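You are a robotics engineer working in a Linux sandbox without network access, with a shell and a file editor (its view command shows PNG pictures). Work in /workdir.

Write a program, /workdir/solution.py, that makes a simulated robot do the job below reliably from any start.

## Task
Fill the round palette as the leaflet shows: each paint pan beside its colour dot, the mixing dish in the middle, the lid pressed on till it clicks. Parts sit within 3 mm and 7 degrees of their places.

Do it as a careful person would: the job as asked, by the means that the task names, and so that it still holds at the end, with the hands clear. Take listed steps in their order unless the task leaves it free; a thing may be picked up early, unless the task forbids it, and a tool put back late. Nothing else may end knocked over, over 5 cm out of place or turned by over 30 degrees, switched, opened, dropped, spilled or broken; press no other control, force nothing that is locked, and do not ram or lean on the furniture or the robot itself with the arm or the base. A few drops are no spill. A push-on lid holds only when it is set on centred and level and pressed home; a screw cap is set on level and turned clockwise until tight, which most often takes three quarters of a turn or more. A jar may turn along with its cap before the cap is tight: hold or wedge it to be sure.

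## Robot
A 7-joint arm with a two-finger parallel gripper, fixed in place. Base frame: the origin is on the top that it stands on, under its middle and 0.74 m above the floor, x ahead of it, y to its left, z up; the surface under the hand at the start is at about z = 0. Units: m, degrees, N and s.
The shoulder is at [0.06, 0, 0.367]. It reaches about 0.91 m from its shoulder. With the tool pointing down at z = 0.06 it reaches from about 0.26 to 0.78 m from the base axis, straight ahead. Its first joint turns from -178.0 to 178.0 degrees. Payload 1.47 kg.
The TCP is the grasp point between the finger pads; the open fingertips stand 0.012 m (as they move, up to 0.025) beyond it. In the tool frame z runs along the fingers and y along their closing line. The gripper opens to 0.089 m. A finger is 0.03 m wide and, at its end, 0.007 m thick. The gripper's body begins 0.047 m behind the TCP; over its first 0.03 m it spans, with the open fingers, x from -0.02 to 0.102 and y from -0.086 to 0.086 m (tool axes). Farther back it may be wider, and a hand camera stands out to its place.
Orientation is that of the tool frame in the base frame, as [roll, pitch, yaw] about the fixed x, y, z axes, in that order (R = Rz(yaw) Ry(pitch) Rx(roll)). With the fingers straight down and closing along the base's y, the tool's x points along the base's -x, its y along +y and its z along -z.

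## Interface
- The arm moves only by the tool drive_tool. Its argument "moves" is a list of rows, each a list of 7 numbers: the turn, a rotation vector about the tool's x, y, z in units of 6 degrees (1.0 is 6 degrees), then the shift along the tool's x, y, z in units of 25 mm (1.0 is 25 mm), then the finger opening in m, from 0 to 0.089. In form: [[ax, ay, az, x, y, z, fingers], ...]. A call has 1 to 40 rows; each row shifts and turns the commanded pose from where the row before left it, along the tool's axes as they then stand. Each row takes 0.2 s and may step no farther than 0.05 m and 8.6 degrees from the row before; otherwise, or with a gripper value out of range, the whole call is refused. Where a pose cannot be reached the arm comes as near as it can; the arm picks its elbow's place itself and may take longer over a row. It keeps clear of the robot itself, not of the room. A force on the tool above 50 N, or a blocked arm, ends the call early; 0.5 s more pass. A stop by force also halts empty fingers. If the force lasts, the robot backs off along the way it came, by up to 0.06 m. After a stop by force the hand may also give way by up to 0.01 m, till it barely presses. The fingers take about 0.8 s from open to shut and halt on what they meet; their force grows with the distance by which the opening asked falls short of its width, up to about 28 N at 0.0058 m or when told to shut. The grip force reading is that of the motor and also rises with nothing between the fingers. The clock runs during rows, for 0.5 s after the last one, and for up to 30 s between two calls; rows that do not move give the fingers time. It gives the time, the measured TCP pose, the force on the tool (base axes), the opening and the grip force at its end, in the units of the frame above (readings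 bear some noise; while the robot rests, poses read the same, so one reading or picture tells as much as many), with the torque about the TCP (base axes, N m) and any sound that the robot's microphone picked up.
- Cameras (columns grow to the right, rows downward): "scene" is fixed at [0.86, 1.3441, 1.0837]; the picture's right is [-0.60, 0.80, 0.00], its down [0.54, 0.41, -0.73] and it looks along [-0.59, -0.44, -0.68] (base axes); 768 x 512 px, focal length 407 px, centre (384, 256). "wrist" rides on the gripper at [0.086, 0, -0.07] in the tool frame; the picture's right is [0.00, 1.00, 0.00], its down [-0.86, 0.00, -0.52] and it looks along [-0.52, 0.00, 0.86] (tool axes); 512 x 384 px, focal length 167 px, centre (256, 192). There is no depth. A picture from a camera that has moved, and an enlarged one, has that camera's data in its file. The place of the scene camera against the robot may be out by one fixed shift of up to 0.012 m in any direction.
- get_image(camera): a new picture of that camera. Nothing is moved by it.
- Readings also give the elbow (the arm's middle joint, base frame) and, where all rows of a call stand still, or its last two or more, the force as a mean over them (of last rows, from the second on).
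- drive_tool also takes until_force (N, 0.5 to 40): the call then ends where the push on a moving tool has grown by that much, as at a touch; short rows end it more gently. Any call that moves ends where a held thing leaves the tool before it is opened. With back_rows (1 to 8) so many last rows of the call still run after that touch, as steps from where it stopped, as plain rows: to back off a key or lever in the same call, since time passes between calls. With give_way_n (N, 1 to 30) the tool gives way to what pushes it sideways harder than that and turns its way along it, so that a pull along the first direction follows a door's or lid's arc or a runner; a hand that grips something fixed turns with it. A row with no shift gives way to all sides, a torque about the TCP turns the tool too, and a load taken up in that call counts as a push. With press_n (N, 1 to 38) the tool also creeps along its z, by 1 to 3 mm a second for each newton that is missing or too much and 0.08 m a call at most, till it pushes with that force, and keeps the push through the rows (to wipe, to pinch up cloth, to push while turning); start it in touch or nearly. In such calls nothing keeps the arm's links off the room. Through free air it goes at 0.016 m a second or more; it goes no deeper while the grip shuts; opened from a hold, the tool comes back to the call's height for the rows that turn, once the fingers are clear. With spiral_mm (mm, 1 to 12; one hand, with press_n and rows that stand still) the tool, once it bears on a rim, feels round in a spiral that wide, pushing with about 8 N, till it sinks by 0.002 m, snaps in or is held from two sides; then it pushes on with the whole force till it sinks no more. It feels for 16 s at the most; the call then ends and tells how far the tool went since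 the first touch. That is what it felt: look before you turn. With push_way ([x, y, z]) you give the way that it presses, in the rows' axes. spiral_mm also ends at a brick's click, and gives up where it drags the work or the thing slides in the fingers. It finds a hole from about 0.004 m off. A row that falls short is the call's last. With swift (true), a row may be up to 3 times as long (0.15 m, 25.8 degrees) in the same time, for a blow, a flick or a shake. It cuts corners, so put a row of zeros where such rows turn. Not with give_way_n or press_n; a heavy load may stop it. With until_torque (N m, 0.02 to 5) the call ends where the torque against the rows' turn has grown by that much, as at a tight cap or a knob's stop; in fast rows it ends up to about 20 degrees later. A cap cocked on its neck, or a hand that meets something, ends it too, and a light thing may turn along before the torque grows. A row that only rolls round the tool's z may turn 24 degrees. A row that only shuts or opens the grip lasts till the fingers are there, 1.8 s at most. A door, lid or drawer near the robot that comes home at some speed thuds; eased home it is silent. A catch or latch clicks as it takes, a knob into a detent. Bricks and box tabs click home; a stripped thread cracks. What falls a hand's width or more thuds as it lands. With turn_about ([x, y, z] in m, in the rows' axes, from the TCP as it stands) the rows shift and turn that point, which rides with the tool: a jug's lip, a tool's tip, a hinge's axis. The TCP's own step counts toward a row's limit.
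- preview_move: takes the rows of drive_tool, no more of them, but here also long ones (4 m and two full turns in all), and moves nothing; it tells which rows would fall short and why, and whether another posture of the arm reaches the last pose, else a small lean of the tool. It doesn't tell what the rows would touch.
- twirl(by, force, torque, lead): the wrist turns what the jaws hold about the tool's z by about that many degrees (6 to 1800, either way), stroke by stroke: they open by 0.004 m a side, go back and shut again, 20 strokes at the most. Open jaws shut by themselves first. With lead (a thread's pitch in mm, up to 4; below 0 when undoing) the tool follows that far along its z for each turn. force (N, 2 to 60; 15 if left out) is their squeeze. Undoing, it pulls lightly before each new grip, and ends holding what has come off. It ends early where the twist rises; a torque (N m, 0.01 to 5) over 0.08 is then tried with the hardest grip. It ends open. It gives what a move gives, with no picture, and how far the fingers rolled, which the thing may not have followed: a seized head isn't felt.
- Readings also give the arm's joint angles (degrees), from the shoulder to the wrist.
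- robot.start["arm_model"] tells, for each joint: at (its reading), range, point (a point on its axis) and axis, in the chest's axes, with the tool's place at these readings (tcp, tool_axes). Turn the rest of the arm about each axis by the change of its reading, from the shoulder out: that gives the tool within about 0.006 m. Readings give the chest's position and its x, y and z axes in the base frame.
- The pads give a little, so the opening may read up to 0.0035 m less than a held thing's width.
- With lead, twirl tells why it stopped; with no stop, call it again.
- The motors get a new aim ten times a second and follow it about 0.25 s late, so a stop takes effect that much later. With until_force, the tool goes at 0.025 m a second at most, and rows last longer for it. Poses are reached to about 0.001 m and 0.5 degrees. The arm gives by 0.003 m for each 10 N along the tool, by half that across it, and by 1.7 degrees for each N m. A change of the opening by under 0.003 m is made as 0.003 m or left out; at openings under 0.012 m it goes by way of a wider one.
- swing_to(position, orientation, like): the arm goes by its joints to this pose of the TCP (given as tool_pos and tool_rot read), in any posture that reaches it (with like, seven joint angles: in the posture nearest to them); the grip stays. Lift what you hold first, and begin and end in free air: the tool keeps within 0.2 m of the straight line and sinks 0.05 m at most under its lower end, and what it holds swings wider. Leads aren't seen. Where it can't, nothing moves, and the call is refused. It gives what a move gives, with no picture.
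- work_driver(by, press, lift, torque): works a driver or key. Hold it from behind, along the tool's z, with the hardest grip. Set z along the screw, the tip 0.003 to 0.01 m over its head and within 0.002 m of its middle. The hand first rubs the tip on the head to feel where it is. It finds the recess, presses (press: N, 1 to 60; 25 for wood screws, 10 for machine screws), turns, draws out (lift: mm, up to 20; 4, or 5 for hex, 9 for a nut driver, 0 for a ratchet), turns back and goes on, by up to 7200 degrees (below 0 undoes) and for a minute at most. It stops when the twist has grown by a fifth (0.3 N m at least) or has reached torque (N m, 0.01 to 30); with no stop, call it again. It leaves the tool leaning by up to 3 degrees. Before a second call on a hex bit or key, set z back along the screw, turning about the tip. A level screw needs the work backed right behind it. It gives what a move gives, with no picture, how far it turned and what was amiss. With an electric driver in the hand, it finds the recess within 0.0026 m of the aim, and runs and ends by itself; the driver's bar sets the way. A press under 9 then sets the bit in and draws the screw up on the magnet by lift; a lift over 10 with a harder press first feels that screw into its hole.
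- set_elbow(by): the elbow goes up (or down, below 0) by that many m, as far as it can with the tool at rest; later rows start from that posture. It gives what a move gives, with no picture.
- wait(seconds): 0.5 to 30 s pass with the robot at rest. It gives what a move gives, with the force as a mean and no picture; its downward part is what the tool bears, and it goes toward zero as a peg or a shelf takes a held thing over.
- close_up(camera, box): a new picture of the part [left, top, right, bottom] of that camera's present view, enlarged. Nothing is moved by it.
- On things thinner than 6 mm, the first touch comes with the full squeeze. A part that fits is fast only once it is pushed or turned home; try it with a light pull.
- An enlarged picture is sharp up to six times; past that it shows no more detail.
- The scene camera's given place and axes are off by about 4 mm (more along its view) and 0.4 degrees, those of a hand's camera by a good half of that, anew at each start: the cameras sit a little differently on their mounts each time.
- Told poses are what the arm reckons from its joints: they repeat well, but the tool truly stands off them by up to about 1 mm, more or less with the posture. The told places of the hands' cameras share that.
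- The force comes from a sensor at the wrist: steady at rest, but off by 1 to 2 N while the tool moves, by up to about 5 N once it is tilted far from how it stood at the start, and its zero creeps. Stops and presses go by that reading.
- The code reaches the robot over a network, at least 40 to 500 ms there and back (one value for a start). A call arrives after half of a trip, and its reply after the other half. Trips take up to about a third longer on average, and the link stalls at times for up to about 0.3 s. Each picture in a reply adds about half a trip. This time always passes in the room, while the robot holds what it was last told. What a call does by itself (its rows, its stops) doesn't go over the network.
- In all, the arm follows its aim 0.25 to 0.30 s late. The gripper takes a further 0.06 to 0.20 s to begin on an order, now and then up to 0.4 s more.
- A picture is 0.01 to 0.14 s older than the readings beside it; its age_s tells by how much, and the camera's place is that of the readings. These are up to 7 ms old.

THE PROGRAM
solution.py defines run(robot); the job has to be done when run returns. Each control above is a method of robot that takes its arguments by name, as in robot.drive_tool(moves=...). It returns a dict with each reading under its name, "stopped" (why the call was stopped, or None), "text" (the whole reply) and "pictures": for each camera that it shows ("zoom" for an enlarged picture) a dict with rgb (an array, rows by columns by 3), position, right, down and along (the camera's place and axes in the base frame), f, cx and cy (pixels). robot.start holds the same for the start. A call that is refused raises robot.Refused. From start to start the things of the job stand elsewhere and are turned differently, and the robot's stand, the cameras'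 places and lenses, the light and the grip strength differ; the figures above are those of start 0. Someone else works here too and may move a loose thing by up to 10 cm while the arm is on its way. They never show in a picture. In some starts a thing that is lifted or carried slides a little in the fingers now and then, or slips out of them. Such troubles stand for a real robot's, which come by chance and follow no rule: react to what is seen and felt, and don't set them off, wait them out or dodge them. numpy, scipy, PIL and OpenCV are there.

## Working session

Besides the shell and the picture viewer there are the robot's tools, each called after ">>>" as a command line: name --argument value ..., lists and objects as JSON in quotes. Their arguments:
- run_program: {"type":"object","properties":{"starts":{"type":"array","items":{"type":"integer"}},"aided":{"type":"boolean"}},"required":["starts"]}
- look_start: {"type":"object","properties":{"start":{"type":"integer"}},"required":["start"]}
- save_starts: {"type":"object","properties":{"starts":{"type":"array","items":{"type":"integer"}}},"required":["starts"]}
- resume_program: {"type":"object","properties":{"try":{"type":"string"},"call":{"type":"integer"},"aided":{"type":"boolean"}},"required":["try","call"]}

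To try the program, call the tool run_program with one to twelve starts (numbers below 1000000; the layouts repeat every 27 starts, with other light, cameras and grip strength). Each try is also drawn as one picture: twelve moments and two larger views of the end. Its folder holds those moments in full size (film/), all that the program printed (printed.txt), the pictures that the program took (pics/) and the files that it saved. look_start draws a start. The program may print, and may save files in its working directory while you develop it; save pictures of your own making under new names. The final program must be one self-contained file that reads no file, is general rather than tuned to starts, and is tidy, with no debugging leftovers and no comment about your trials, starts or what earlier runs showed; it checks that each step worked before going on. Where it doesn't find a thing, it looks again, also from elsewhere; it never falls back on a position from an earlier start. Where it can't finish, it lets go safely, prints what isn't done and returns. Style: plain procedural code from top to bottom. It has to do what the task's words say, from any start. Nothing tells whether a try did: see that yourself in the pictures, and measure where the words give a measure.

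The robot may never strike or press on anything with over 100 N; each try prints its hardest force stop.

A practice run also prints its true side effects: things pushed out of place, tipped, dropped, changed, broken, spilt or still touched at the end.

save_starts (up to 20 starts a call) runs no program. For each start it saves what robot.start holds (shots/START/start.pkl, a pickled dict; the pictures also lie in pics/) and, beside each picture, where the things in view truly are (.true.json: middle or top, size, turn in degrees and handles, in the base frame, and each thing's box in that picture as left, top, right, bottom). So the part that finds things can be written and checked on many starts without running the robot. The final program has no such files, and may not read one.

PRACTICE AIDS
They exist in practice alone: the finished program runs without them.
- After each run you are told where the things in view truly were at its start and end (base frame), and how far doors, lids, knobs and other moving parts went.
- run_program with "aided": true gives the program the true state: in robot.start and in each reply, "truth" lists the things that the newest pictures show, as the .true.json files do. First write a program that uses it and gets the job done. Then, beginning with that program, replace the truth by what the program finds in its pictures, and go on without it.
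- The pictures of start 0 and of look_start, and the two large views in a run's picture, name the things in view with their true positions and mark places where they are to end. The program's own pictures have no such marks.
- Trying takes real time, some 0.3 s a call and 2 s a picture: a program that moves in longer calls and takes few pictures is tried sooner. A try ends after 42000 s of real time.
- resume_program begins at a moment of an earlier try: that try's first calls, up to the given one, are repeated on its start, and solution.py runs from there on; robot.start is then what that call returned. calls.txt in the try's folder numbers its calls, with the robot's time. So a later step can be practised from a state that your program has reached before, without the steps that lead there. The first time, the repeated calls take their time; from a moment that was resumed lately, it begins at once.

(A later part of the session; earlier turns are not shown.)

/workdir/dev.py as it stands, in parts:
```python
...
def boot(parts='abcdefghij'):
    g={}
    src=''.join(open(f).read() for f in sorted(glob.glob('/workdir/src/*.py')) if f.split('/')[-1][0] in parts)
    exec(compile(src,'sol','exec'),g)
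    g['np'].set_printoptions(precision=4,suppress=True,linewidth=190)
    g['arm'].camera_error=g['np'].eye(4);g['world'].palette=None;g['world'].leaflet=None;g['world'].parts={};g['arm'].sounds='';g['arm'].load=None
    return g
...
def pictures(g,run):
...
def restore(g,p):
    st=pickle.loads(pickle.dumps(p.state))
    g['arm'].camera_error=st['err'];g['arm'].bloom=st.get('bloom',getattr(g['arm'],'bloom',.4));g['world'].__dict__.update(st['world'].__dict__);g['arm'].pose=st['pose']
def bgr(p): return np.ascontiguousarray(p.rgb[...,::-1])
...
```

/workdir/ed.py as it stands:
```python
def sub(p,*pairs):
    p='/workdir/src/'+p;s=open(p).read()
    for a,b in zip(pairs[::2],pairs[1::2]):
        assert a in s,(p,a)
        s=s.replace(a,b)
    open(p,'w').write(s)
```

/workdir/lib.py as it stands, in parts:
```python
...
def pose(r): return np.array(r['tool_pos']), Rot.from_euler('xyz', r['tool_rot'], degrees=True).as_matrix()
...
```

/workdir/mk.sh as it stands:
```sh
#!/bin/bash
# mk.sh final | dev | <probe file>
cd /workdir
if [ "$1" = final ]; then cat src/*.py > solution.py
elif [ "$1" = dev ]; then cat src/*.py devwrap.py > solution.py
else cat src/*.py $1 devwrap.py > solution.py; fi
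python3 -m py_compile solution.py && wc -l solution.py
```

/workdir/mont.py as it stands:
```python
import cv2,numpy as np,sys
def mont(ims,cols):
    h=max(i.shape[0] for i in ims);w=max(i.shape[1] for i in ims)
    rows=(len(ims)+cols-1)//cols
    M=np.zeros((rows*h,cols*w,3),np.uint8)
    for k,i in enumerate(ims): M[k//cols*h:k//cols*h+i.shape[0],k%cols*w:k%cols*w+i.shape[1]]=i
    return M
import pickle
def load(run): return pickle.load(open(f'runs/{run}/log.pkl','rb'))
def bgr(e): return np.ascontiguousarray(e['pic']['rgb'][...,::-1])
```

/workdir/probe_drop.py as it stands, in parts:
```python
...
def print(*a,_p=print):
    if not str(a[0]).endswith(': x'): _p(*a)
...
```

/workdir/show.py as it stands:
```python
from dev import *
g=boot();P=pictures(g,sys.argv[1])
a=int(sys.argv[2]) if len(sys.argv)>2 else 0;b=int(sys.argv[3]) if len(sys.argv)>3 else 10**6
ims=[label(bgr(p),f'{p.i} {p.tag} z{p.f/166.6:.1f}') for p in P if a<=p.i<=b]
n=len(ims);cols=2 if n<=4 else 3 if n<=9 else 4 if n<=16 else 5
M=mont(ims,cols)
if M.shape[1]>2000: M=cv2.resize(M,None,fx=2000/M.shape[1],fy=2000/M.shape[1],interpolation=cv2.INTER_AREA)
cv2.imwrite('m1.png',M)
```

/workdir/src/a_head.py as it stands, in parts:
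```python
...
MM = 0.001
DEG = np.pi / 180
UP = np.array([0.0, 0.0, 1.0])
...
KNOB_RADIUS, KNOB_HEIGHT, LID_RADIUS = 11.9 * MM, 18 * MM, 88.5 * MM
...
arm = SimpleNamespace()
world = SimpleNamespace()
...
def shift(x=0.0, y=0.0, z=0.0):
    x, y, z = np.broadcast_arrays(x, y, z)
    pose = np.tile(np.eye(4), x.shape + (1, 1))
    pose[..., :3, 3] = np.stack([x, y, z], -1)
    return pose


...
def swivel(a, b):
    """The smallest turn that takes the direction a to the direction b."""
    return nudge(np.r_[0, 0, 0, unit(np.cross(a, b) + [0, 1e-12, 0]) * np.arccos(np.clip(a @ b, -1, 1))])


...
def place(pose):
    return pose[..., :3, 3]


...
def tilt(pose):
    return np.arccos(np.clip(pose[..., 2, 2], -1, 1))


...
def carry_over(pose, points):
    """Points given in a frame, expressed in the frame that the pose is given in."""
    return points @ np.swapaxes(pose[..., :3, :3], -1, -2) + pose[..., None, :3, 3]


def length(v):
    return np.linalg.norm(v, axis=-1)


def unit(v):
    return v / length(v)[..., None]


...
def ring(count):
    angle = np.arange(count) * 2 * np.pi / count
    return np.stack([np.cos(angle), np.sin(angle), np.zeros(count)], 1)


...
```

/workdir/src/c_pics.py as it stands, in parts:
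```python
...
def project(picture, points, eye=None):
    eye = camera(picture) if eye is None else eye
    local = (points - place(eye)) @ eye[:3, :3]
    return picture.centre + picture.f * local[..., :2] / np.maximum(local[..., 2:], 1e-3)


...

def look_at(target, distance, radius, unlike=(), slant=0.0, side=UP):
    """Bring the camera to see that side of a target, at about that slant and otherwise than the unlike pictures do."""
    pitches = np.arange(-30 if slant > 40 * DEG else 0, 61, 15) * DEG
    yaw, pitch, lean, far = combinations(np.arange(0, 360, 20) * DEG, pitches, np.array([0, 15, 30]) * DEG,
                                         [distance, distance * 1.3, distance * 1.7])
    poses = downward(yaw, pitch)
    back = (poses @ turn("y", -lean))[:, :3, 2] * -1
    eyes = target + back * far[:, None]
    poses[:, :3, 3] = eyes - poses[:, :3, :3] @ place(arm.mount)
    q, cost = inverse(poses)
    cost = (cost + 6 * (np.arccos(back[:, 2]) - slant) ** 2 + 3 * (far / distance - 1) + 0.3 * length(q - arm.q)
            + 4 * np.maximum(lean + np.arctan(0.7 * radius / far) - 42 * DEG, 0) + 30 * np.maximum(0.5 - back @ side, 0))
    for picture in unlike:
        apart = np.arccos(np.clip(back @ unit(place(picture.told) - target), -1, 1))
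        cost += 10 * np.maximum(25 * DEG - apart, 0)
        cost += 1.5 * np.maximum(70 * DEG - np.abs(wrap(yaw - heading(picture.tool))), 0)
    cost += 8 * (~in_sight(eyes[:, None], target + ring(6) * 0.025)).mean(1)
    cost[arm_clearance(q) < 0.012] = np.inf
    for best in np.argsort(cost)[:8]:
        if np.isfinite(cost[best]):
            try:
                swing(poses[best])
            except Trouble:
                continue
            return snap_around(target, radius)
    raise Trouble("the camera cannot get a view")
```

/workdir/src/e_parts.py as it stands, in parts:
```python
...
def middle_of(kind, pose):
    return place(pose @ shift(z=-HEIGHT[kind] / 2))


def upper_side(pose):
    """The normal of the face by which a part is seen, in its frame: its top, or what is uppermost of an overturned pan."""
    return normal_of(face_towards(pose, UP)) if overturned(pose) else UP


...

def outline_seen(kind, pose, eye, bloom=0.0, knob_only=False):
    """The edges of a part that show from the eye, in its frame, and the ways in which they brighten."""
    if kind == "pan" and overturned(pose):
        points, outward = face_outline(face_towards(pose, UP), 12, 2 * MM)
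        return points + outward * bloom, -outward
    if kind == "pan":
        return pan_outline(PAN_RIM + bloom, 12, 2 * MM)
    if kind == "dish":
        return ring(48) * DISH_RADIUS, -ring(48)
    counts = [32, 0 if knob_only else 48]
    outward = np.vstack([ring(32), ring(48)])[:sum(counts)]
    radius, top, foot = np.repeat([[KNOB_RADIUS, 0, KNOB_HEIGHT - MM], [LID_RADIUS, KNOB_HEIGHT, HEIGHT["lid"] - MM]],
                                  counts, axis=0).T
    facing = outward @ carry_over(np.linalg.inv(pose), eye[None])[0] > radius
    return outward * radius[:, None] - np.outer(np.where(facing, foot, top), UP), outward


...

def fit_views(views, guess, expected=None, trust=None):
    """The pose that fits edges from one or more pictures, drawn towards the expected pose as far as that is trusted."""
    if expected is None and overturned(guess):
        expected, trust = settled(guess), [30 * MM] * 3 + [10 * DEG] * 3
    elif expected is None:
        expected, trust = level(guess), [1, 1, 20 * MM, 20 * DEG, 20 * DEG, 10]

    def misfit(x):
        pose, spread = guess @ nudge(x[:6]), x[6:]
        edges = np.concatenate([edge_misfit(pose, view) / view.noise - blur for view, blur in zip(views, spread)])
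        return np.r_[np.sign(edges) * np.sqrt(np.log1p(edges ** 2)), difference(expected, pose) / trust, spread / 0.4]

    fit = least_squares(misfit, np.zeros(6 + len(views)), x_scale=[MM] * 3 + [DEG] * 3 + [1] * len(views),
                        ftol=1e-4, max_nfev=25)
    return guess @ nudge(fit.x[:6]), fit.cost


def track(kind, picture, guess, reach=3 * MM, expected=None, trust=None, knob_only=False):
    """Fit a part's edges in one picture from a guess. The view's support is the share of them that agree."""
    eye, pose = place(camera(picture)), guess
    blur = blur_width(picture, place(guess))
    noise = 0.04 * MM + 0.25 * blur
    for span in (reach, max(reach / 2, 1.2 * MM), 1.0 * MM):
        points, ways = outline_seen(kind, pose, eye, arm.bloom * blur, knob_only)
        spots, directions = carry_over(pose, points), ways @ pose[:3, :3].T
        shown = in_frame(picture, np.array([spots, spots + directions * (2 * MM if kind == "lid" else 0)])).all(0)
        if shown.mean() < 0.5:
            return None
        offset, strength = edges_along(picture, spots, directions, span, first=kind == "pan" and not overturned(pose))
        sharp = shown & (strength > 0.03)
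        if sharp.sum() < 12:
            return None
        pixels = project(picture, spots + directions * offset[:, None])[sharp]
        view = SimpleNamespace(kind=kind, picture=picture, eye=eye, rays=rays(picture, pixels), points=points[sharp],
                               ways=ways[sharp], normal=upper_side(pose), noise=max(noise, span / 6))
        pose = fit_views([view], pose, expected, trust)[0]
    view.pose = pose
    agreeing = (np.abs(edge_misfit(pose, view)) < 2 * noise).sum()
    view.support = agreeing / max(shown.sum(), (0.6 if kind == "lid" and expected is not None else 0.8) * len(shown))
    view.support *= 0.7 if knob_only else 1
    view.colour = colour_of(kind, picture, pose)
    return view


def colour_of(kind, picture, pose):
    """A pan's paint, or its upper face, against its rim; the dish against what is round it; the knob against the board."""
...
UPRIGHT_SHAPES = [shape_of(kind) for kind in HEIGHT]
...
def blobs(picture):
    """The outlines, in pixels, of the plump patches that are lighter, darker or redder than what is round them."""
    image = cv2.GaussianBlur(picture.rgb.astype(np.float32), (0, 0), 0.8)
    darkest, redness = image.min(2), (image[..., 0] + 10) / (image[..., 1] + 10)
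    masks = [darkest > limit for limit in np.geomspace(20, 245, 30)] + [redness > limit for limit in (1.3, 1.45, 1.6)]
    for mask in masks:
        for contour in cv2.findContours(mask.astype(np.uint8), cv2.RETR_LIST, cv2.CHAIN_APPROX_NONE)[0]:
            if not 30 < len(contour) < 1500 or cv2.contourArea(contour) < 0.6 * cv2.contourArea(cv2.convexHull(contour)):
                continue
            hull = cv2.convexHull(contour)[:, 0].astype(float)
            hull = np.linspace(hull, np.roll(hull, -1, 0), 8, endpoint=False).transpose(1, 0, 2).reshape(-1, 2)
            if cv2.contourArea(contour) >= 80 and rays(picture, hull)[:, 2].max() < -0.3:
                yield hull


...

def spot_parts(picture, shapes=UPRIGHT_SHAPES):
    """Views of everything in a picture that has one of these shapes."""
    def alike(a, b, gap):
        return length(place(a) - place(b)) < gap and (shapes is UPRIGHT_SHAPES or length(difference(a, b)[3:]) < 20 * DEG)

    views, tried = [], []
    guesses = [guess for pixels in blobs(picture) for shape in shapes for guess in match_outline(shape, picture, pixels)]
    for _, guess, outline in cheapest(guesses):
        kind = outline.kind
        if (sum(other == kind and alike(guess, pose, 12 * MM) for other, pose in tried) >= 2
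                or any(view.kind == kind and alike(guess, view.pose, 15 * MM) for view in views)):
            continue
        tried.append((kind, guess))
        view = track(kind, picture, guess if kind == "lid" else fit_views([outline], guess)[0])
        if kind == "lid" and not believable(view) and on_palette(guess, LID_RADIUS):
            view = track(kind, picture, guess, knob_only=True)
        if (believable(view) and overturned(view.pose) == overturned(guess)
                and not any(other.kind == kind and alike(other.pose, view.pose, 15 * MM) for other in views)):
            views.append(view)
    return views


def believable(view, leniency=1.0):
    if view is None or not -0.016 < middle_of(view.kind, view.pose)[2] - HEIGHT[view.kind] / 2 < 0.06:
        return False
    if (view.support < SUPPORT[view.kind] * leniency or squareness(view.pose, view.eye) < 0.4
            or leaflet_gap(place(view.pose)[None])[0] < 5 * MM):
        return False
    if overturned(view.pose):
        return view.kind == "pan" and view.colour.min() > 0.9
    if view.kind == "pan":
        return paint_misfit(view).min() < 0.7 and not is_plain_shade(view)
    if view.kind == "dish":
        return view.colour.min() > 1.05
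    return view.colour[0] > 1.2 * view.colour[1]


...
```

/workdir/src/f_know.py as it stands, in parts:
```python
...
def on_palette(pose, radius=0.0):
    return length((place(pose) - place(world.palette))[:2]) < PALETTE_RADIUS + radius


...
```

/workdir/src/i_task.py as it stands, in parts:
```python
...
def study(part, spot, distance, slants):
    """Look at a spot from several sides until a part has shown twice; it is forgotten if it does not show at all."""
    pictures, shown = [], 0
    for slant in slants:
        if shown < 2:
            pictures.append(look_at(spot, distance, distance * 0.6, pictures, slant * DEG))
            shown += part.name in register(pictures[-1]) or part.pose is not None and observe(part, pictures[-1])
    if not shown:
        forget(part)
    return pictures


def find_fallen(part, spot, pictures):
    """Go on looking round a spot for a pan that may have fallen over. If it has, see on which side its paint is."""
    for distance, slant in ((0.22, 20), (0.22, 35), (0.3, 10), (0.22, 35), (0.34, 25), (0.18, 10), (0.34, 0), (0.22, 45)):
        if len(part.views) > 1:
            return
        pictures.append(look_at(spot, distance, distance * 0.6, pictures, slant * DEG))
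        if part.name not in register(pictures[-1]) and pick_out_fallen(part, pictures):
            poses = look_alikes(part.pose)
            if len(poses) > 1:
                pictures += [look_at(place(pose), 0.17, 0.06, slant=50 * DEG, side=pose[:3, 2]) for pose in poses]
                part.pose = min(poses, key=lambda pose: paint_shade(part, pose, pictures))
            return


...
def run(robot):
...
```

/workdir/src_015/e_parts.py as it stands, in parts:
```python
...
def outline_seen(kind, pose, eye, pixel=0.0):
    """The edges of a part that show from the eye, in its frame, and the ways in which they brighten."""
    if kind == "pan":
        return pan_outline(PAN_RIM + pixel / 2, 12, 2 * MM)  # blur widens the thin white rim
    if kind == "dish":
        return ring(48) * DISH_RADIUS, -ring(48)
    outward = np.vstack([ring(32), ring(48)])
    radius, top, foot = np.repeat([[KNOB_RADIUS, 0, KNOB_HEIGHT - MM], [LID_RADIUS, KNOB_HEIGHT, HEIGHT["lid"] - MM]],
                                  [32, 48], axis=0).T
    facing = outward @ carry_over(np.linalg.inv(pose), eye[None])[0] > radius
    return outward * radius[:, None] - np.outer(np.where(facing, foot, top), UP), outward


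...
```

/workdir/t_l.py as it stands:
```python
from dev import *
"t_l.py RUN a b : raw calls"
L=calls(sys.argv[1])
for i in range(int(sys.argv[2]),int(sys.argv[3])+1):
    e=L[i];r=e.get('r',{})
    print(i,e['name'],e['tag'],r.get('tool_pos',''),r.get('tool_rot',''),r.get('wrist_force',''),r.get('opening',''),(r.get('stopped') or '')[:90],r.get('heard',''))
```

View /workdir/m1.png

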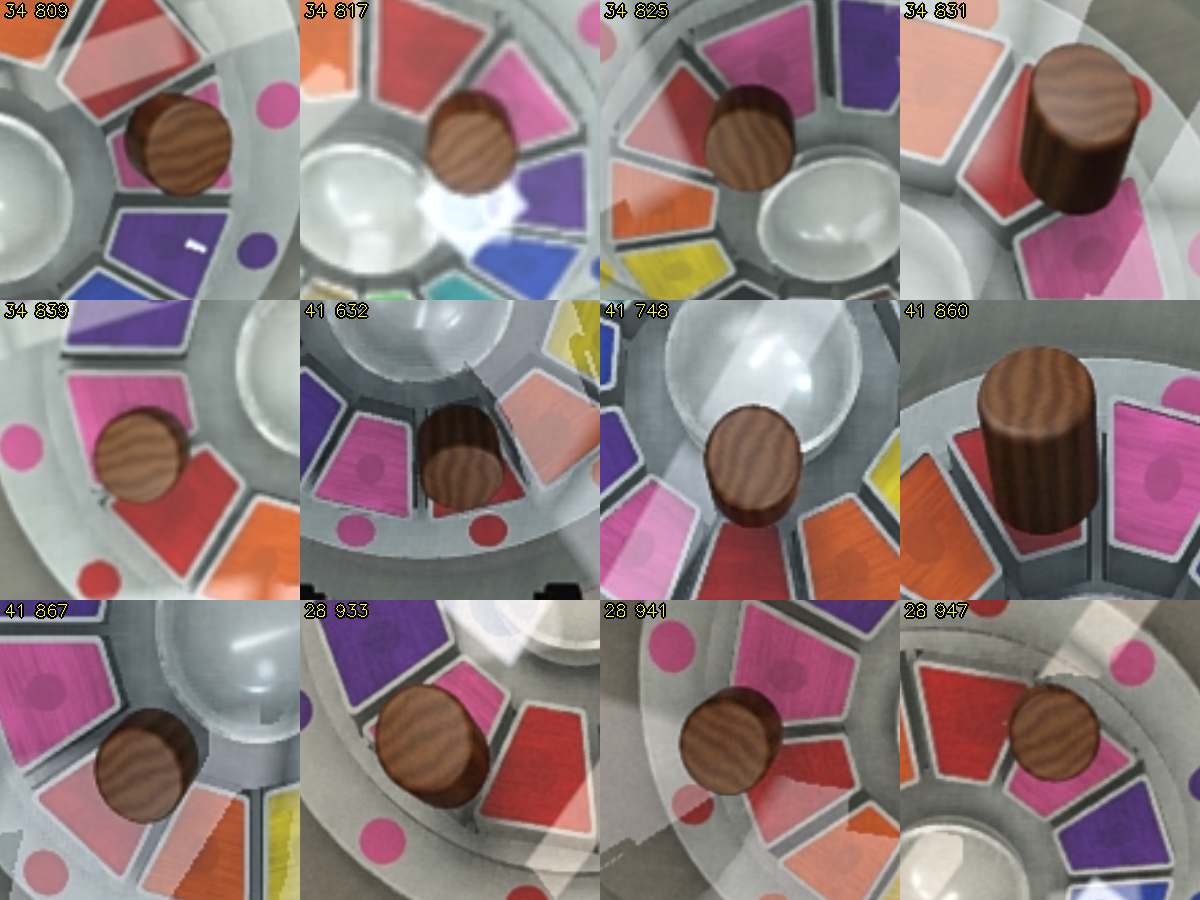

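```bash
cd /workdir && cat > t_kn3.py <<'E'
from dev import *
g=boot();globals().update(g)
P=pickle.load(open('lid.pkl','rb'));R={'board':[],'off':[],'on':[]};t0=time.time()
LID=[s for s in UPRIGHT_SHAPES if s.kind=='lid']
for p in P:
    restore(g,p);t=p.T['clear palette lid'];c=np.array(t['centre'])
    V=[v for v in spot_parts(p,LID)]
    v=max(V,key=lambda v:v.support) if V else None
    R['board' if p.fp>.19 else 'off' if p.fp>.01 else 'on'].append((p.run[-2:],p.i,len(V))+((np.nan,)*3 if v is None else (length(middle_of('lid',v.pose)-c)*1000,abs(tilt(v.pose)/DEG-t['tilt']),v.support)))
for k,r in R.items():
    a=np.array([x[2:] for x in r],float);ok=a[:,1]<5
    print(k,len(r),'good',ok.sum(),'wrong',(a[:,1]>=5).sum(),'none',np.isnan(a[:,1]).sum(),'err',np.percentile(a[ok,1],[50,90]).round(1),'tilt',np.percentile(a[ok,2],[50,90]).round(1),'sup',np.percentile(a[ok,3],[10,50]).round(2))
    if len(sys.argv)>1: print('  ',' '.join(f'{x[0]}:{x[1]}:{x[3]:.0f}:{x[5]:.2f}' for x in r if not x[3]<5))
print(round(time.time()-t0),'s')
E
python3 t_kn3.py; cp -r src src_021; python3 - <<'E'
from ed import sub
sub('e_parts.py','''    darkest, redness = image.min(2), (image[..., 0] + 10) / (image[..., 1] + 10)
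    masks = [darkest > limit for limit in np.geomspace(20, 245, 30)] + [redness > limit for limit in (1.3, 1.45, 1.6)]
''','''    darkest = image.min(2)
    red, green, blue = np.moveaxis(np.log((image + 8) / (world.board_colour + 8)), 2, 0)
    woodiness = np.min([red - green, 1.7 * (green - blue), 0.85 - red + green, 0.7 - green + blue, 0.35 - red], 0)
    masks = [darkest > limit for limit in np.geomspace(20, 245, 30)] + [woodiness > limit for limit in (0.05, 0.1, 0.15, 0.2)]
''','''that are lighter, darker or redder than what is round them."""''','''that are lighter or darker than what is round them, or wooden."""''',
'''        view = track(kind, picture, guess if kind == "lid" else fit_views([outline], guess)[0])
        if kind == "lid" and not believable(view) and on_palette(guess, LID_RADIUS):
            view = track(kind, picture, guess, knob_only=True)
''','''        starts = lid_rests(guess, outline.eye) if kind == "lid" else [fit_views([outline], guess)[0]]
        view = max((track(kind, picture, start) for start in starts), key=lambda view: view.support if view else 0)
''','''def spot_parts(picture''','''def lid_rests(on_board, eye):
    """How the lid may rest, with its knob seen where it would be in that pose: also on the palette, leaning off it."""
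    poses, knob = [on_board], place(on_board) - UP * KNOB_HEIGHT / 2
    for rise, lean in ((12, 0), (16, 4), (14, 9), (19, 13)) if on_palette(on_board, LID_RADIUS + 0.01) else ():
        raised = knob + (eye - knob) * rise * MM / (eye - knob)[2]
        outward = unit((raised - place(world.palette)) * [1, 1, 0])
        poses.append(shift(*raised) @ swivel(UP, unit(UP + outward * np.tan(lean * DEG))) @ shift(z=KNOB_HEIGHT / 2))
    return poses


def spot_parts(picture''')
E
python3 t_kn3.py v
```

```text
board 27 good 25 wrong 0 none 2 err [1.2 1.8] tilt [0.8 1.2] sup [0.8 0.9]
off 73 good 34 wrong 3 none 36 err [1.6 2.7] tilt [0.7 3.5] sup [0.63 0.7 ]
on 32 good 27 wrong 1 none 4 err [1.4 2.4] tilt [0.9 2.7] sup [0.69 0.7 ]
33 s
board 27 good 25 wrong 0 none 2 err [1.2 1.8] tilt [0.8 1.2] sup [0.8 0.9]
   56:41:nan:nan 77:28:nan:nan
off 73 good 65 wrong 2 none 6 err [1.7 2.9] tilt [0.4 1.6] sup [0.69 0.81]
   34:811:nan:nan 34:821:nan:nan 34:831:nan:nan 41:860:nan:nan 41:864:nan:nan 28:746:11:0.60 28:752:nan:nan 41:1489:6:0.68
on 32 good 29 wrong 0 none 3 err [1.1 2.1] tilt [1.  1.4] sup [0.72 0.83]
   56:416:nan:nan 56:417:nan:nan 56:420:nan:nan
95 s
```

```bash
cd /workdir && cat > t_kn4.py <<'E'
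from dev import *
g=boot();globals().update(g)
P=pickle.load(open('lid.pkl','rb'));ims=[]
for p in P:
    if p.fp<.01:
        restore(g,p);t=p.T['clear palette lid'];c=np.array(t['centre'])
        v=track('lid',p,shift(*c+UP*.024))
        if v.support<.72 or p.run[-2:]=='56' or not believable(v):
            print(p.run,p.i,p.tag,round(v.support,2),v.colour.round(2),believable(v),round(length(middle_of('lid',v.pose)-c)*1000,1))
        if p.run[-2:]=='56' and p.i in(416,420):
            im=bgr(p)
            for x in project(p,carry_over(v.pose,v.points)): cv2.circle(im,tuple(int(round(a)) for a in x),1,(0,0,255),-1)
            ims.append(im)
cv2.imwrite('m1.png',mont(ims,2))
E
python3 t_kn4.py
```

```text
021_start28 977 look_at<study 0.66 [0.88 0.7  0.6 ] True 1.5
021_start28 985 sight<come_to 0.66 [0.59 0.45 0.38] True 1.0
019_start28 765 look_at<study 0.68 [0.86 0.64 0.49] True 1.2
016_start56 416 locate_palette<move 0.86 [0.86 0.72 0.66] False 1.5
016_start56 417 move<bring_home 0.79 [0.88 0.74 0.67] False 1.5
016_start56 420 sight<press 0.72 [0.84 0.71 0.65] False 1.5
```

View /workdir/m1.png

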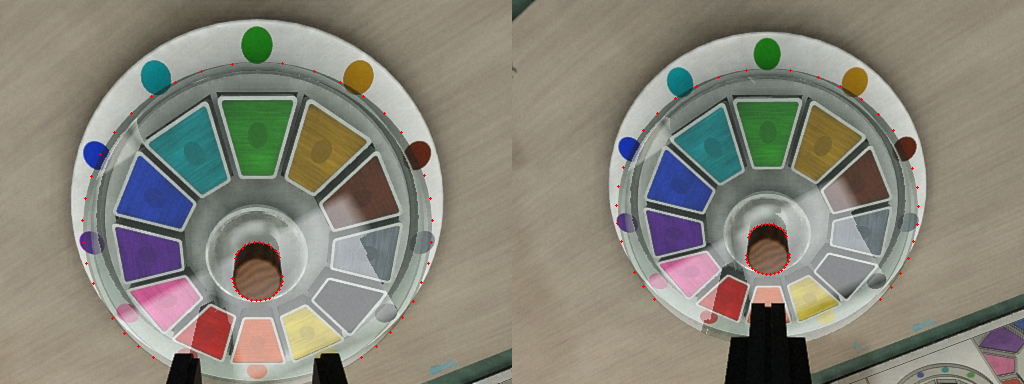

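```bash
cd /workdir && python3 - <<'E'
from ed import sub
sub('e_parts.py','''    return view.colour[0] > 1.2 * view.colour[1]
''','''    return is_reddish(view.colour)


def is_reddish(colour):
    return colour[0] > 1.07 * colour[1]
''','''                or any(view.kind == kind and alike(guess, view.pose, 15 * MM) for view in views)):
''','''                or any(view.kind == kind and alike(guess, view.pose, 15 * MM) for view in views)
                or kind == "lid" and not is_reddish(colour_of(kind, picture, guess))):
''','def outline_seen(kind, pose, eye, bloom=0.0, knob_only=False):','def outline_seen(kind, pose, eye, bloom=0.0):',
'''    counts = [32, 0 if knob_only else 48]
    outward = np.vstack([ring(32), ring(48)])[:sum(counts)]
''','''    outward = np.vstack([ring(32), ring(48)])
''','''                                  counts, axis=0).T''','''                                  [32, 48], axis=0).T''',
', expected=None, trust=None, knob_only=False):',', expected=None, trust=None):',
'arm.bloom * blur, knob_only)','arm.bloom * blur)',
'''    view.support *= 0.7 if knob_only else 1
''','')
E
python3 t_kn3.py v; python3 show.py 021_start30 640 668
```

```text
board 27 good 26 wrong 0 none 1 err [1.2 1.8] tilt [0.8 1.2] sup [0.8  0.91]
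   77:28:nan:nan
off 73 good 65 wrong 2 none 6 err [1.7 2.9] tilt [0.4 1.6] sup [0.69 0.81]
   34:811:nan:nan 34:821:nan:nan 34:831:nan:nan 41:860:nan:nan 41:864:nan:nan 28:746:11:0.60 28:752:nan:nan 41:1489:6:0.68
on 32 good 32 wrong 0 none 0 err [1.2 2. ] tilt [1.  1.4] sup [0.73 0.83]
   
87 s
```

View /workdir/m1.png

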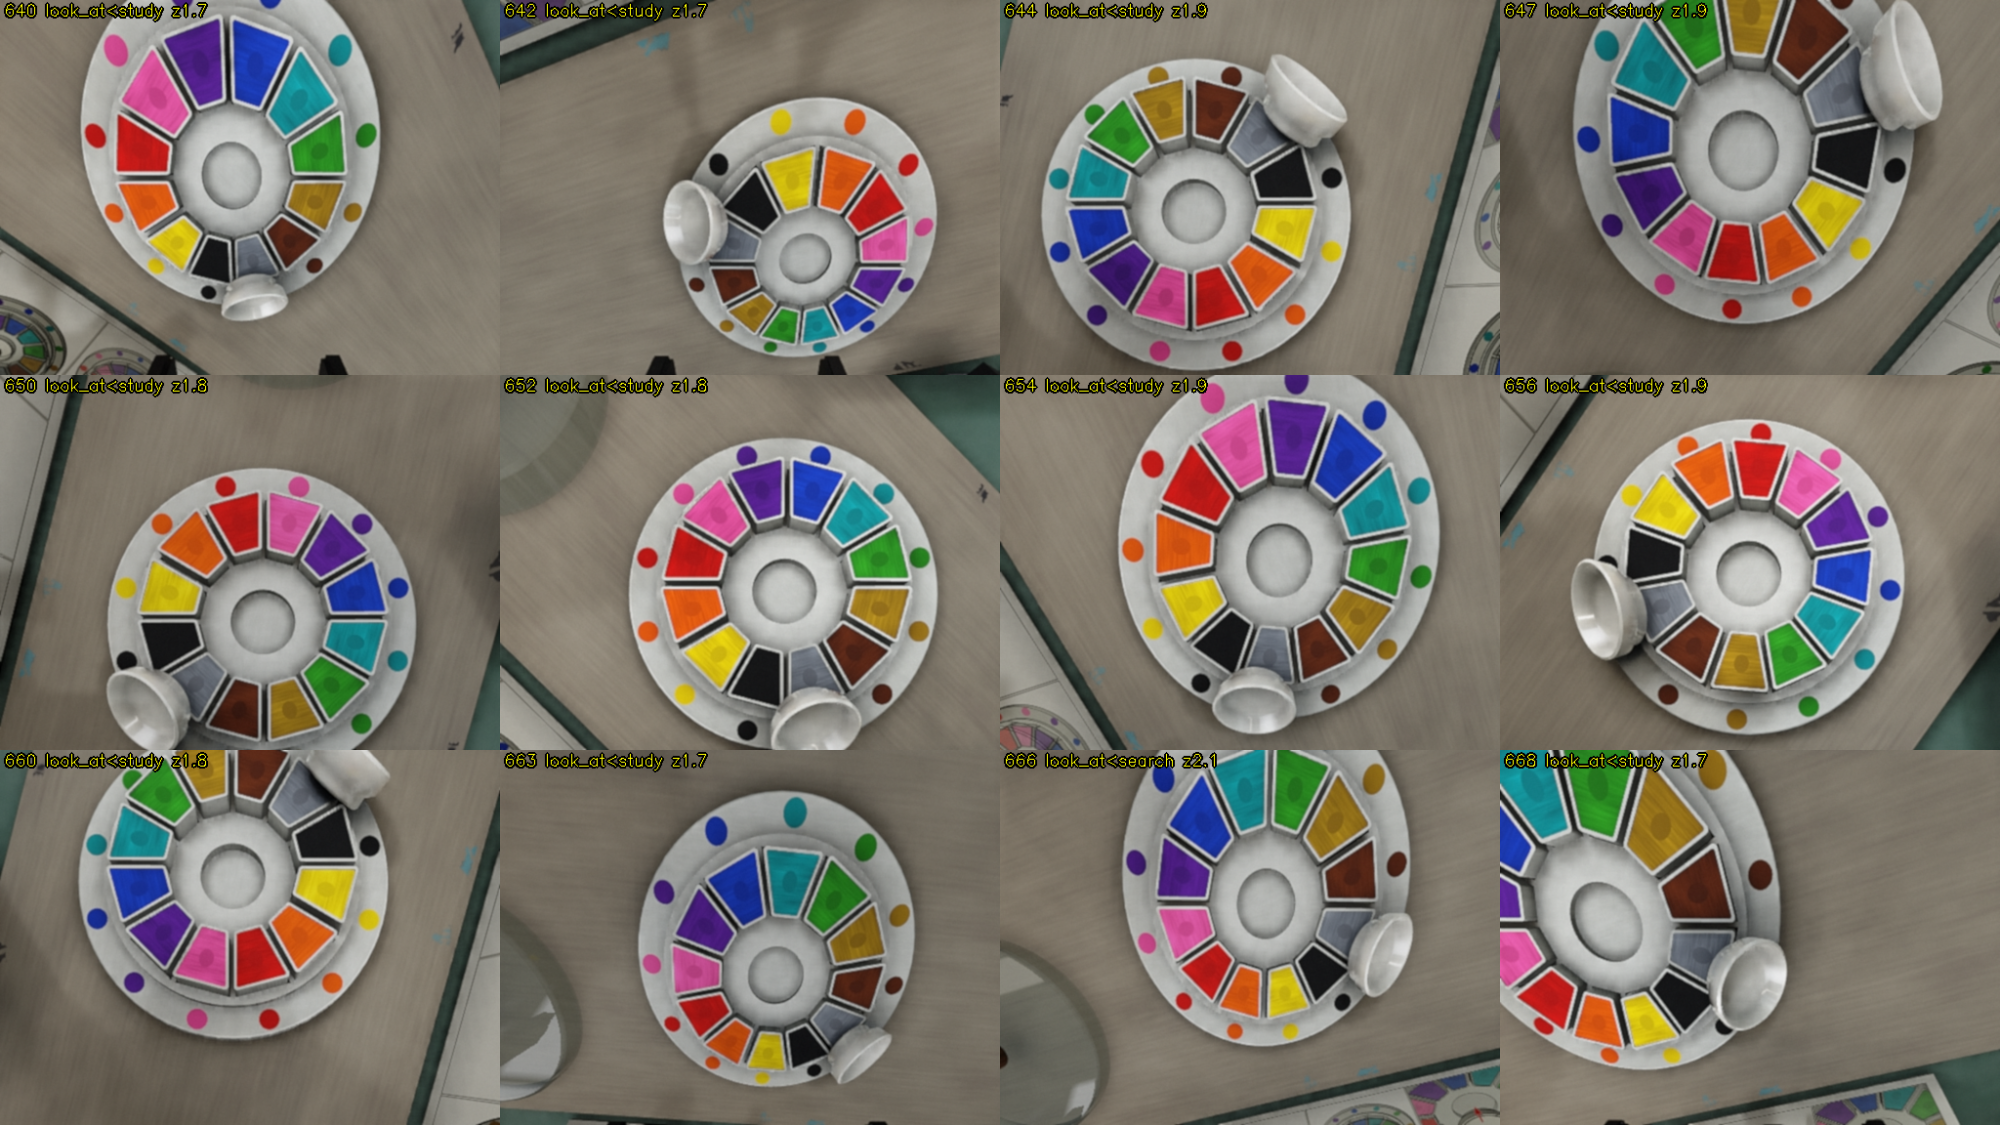

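```bash
cd /workdir && python3 - <<'E'
from ed import sub
sub('c_pics.py','''def look_at(target, distance, radius, unlike=(), slant=0.0, side=UP):
    """Bring the camera to see that side of a target, at about that slant and otherwise than the unlike pictures do."""
    pitches = np.arange(-30 if slant > 40 * DEG else 0, 61, 15) * DEG
''','''def look_at(target, distance, radius, unlike=(), slant=0.0, axis=UP):
    """Take a picture of a target from about that slant to an axis, and otherwise than the unlike pictures do."""
    pitches = np.arange(-30 if axis[2] < 0.9 or slant > 40 * DEG else 0, 61, 15) * DEG
''','''    cost = (cost + 6 * (np.arccos(back[:, 2]) - slant) ** 2 + 3 * (far / distance - 1) + 0.3 * length(q - arm.q)
            + 4 * np.maximum(lean + np.arctan(0.7 * radius / far) - 42 * DEG, 0) + 30 * np.maximum(0.5 - back @ side, 0))
''','''    off_axis = np.arccos(np.clip(back @ axis, -1, 1))
    cost = (cost + 6 * (off_axis - slant) ** 2 + 20 * np.maximum(off_axis - slant - 25 * DEG, 0) * (axis[2] < 0.9)
            + 3 * (far / distance - 1) + 0.3 * length(q - arm.q)
            + 4 * np.maximum(lean + np.arctan(0.7 * radius / far) - 42 * DEG, 0))
''')
sub('i_task.py','''            pictures.append(look_at(spot, distance, distance * 0.6, pictures, slant * DEG))
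            shown +=''','''            axis = UP if part.pose is None else part.pose[:3, :3] @ upper_side(part.pose)
            pictures.append(look_at(spot, distance, distance * 0.6, pictures, slant * DEG, axis))
            shown +=''','''look_at(place(pose), 0.17, 0.06, slant=50 * DEG, side=pose[:3, 2])''','''look_at(place(pose), 0.17, 0.06, axis=unit(UP + 1.2 * pose[:3, 2]))''')
E
python3 an.py 021_start41 380 392 | cut -c1-160; python3 t_l.py 021_start41 380 388;  python3 an.py 021_start28 460 540 | cut -c1-130 | head -12; python3 an.py 021_start30 1060 1135 | cut -c1-150
```

```text
== 021_start41
 380  600.9 search True calls 1
 380  600.9 plan_fetch green at [0.32  0.052 0.026] pitch 55 tilt 0>0 cost 3.3 fits False along False skew False
 384  606.6 REFUSED swing_to it found no way there; nothing moved
 384  606.6 come_to TROUBLE the arm refuses the swing: it found no way there; nothing moved
 384  606.6 plan_fetch green at [0.32  0.052 0.026] pitch 35 tilt 0>0 cost 3.5 fits False along False skew False
 391  619.7 come_to True err [ 0.  -0.6 -0.5] tilt 0.0/0 yaw 0.1
380 drive_tool set_fingers<search [0.2176, 0.1812, 0.1237] [-179.9, -29.8, -40.0] [0.0, 0.4, -0.3] 0.0876  
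381 drive_tool set_fingers<come_to [0.2176, 0.1812, 0.1236] [-179.9, -29.8, -40.0] [-0.3, 0.3, -0.3] 0.0473  
382 drive_tool withdraw<swing [0.2171, 0.1805, 0.2147] [-179.8, -29.7, -40.0] [0.0, 0.0, -0.7] 0.0473  
383 set_elbow swing<come_to [0.2173, 0.1807, 0.2144] [-179.9, -29.8, -40.1] [-0.1, 0.2, -0.7] 0.0473  
384 swing_to       
385 drive_tool set_fingers<come_to [0.2172, 0.1807, 0.2144] [-179.9, -29.8, -40.1] [-0.3, 0.2, -0.6] 0.0473  
386 swing_to swing<come_to [0.2705, 0.12, 0.1913] [151.7, 11.3, 23.4] [-0.5, 0.2, -0.2] 0.0473  
387 swing_to swing<come_to [0.2953, 0.0733, 0.1564] [-154.6, 17.6, 97.9] [-0.3, 0.7, -0.4] 0.0473  
388 swing_to swing<come_to [0.3342, 0.0421, 0.1376] [-179.9, -35.3, 161.1] [-0.1, 0.5, -0.4] 0.0473  
== 021_start28
 464 1013.6 find_fallen blue 3 calls 8 err [ 0.3  0.1 -0.8] tilt 179.6/180 yaw -0.4
 465 1018.4 search True calls 1
 465 1018.4 in_place blue False [  3.3 -90.1 -11.3  82.2 159.7  -0.3] err [ 0.3  0.1 -0.8] tilt 179.6/180 yaw -0.4
 465 1018.4 plan_fetch blue at [ 0.348 -0.323  0.043] pitch 25 tilt 0>0 cost 0.4 fits False along False skew False
 465 1018.4 plan_fetch blue at [ 0.348 -0.323  0.026] pitch 25 tilt 180>180 cost 0.4 fits False along False skew False
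 471 1033.1 come_to True err [ 0.3  0.1 -0.8] tilt 179.6/180 yaw -0.4
 475 1041.3 take opening 0.0356
 479 1053.5 lower True off [-0.1 -0.4 -1.5  0.   0.  -0. ] F [0.5, 0.1, 1.3] stop
 489 1072.7 study blue 0 
 491 1075.5 find_fallen blue 3 calls 2 err [ 0.1  0.1 -1.4] tilt 177.6/180 yaw 0.3
 492 1078.5 search True calls 1
== 021_start30
1060 1694.6 in_place dish False [ 0.7 -0.1  3.   1.8  7.1 -0.1] err [ 0.2  1.  -0.6] tilt 7.3/8
1064 1698.3 study dish 3 err [ 0.2  0.8 -1.3] tilt 7.3/8
1064 1698.3 in_place dish False [ 0.8 -0.3  2.2  1.9  7.  -0.1] err [ 0.2  0.8 -1.3] tilt 7.3/8
1064 1698.3 plan_fetch dish at [ 0.303 -0.119  0.044] pitch 28 tilt 7>0 cost 0.8 fits True along False skew False
1067 1707.3 in_place dish False [ 2.3 -1.5  0.6  2.4  6.8 -0.1] err [ 0.9 -1.  -2.9] tilt 7.2/8
1069 1711.1 in_place dish False [ 2.3 -1.5  1.7  2.9  6.8 -0.2] err [ 0.9 -0.9 -1.8] tilt 7.3/8
1069 1711.1 come_to True err [ 0.9 -0.9 -1.8] tilt 7.3/8
1073 1716.0 !! carry<carry stopped in row 3: the held thing left the tool; the commanded pose is now the measured one None
1073 1717.4 take TROUBLE it has slipped out of the fingers
1079 1725.4 study dish 2 err [ 1.  -0.  -0.8] tilt 0.0/0
1080 1727.5 search True calls 1
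1080 1727.5 in_place dish True [ 0.5 -0.3 -0.2 -0.  -0.  -0. ] err [ 1.  -0.  -0.8] tilt 0.0/0
1083 1731.2 locate_palette True moved [1.2 0.1 0.  0.  0.  0. ]
1085 1732.8 inspect unseated []
1085 1732.8 plan_fetch lid at [ 0.155 -0.331  0.056] pitch -0 tilt 0>0 cost 0.0 fits True along False skew False
1090 1741.6 come_to True err [ 0.5 -2.  -0.5] tilt 0.1/0
1094 1748.1 take opening 0.0235
1097 1751.7 DROP lid [0.222, -0.234, 0.048] tilt 10 from palette 140
1097 1751.7 deliver TROUBLE x
1105 1764.3 study lid 2 err [ 2.  -0.7 -1.2] tilt 12.2/10
1106 1766.6 search True calls 1
1106 1766.6 plan_fetch lid at [ 0.22  -0.237  0.07 ] pitch 7 tilt 12>0 cost 0.3 fits True along False skew False
1111 1775.3 come_to True err [  0.8  -2.1 -11.2] tilt 7.7/10
1113 1779.0 take TROUBLE the fingers meet something
1119 1785.5 study lid 2 err [ 0.3 -0.8 -1.7] tilt 10.0/10
1119 1785.5 plan_fetch lid at [ 0.22  -0.239  0.07 ] pitch 8 tilt 10>0 cost 0.1 fits True along False skew False
1125 1796.8 come_to True err [ 0.6 -0.6  1. ] tilt 4.7/10
1129 1802.8 take opening 0.0235
1132 1807.1 DROP lid [0.281, -0.148, 0.053] tilt 13 from palette 36
1132 1807.1 deliver TROUBLE x
```

```bash
cd /workdir && ./mk.sh dev
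```

```text
1942 solution.py
```

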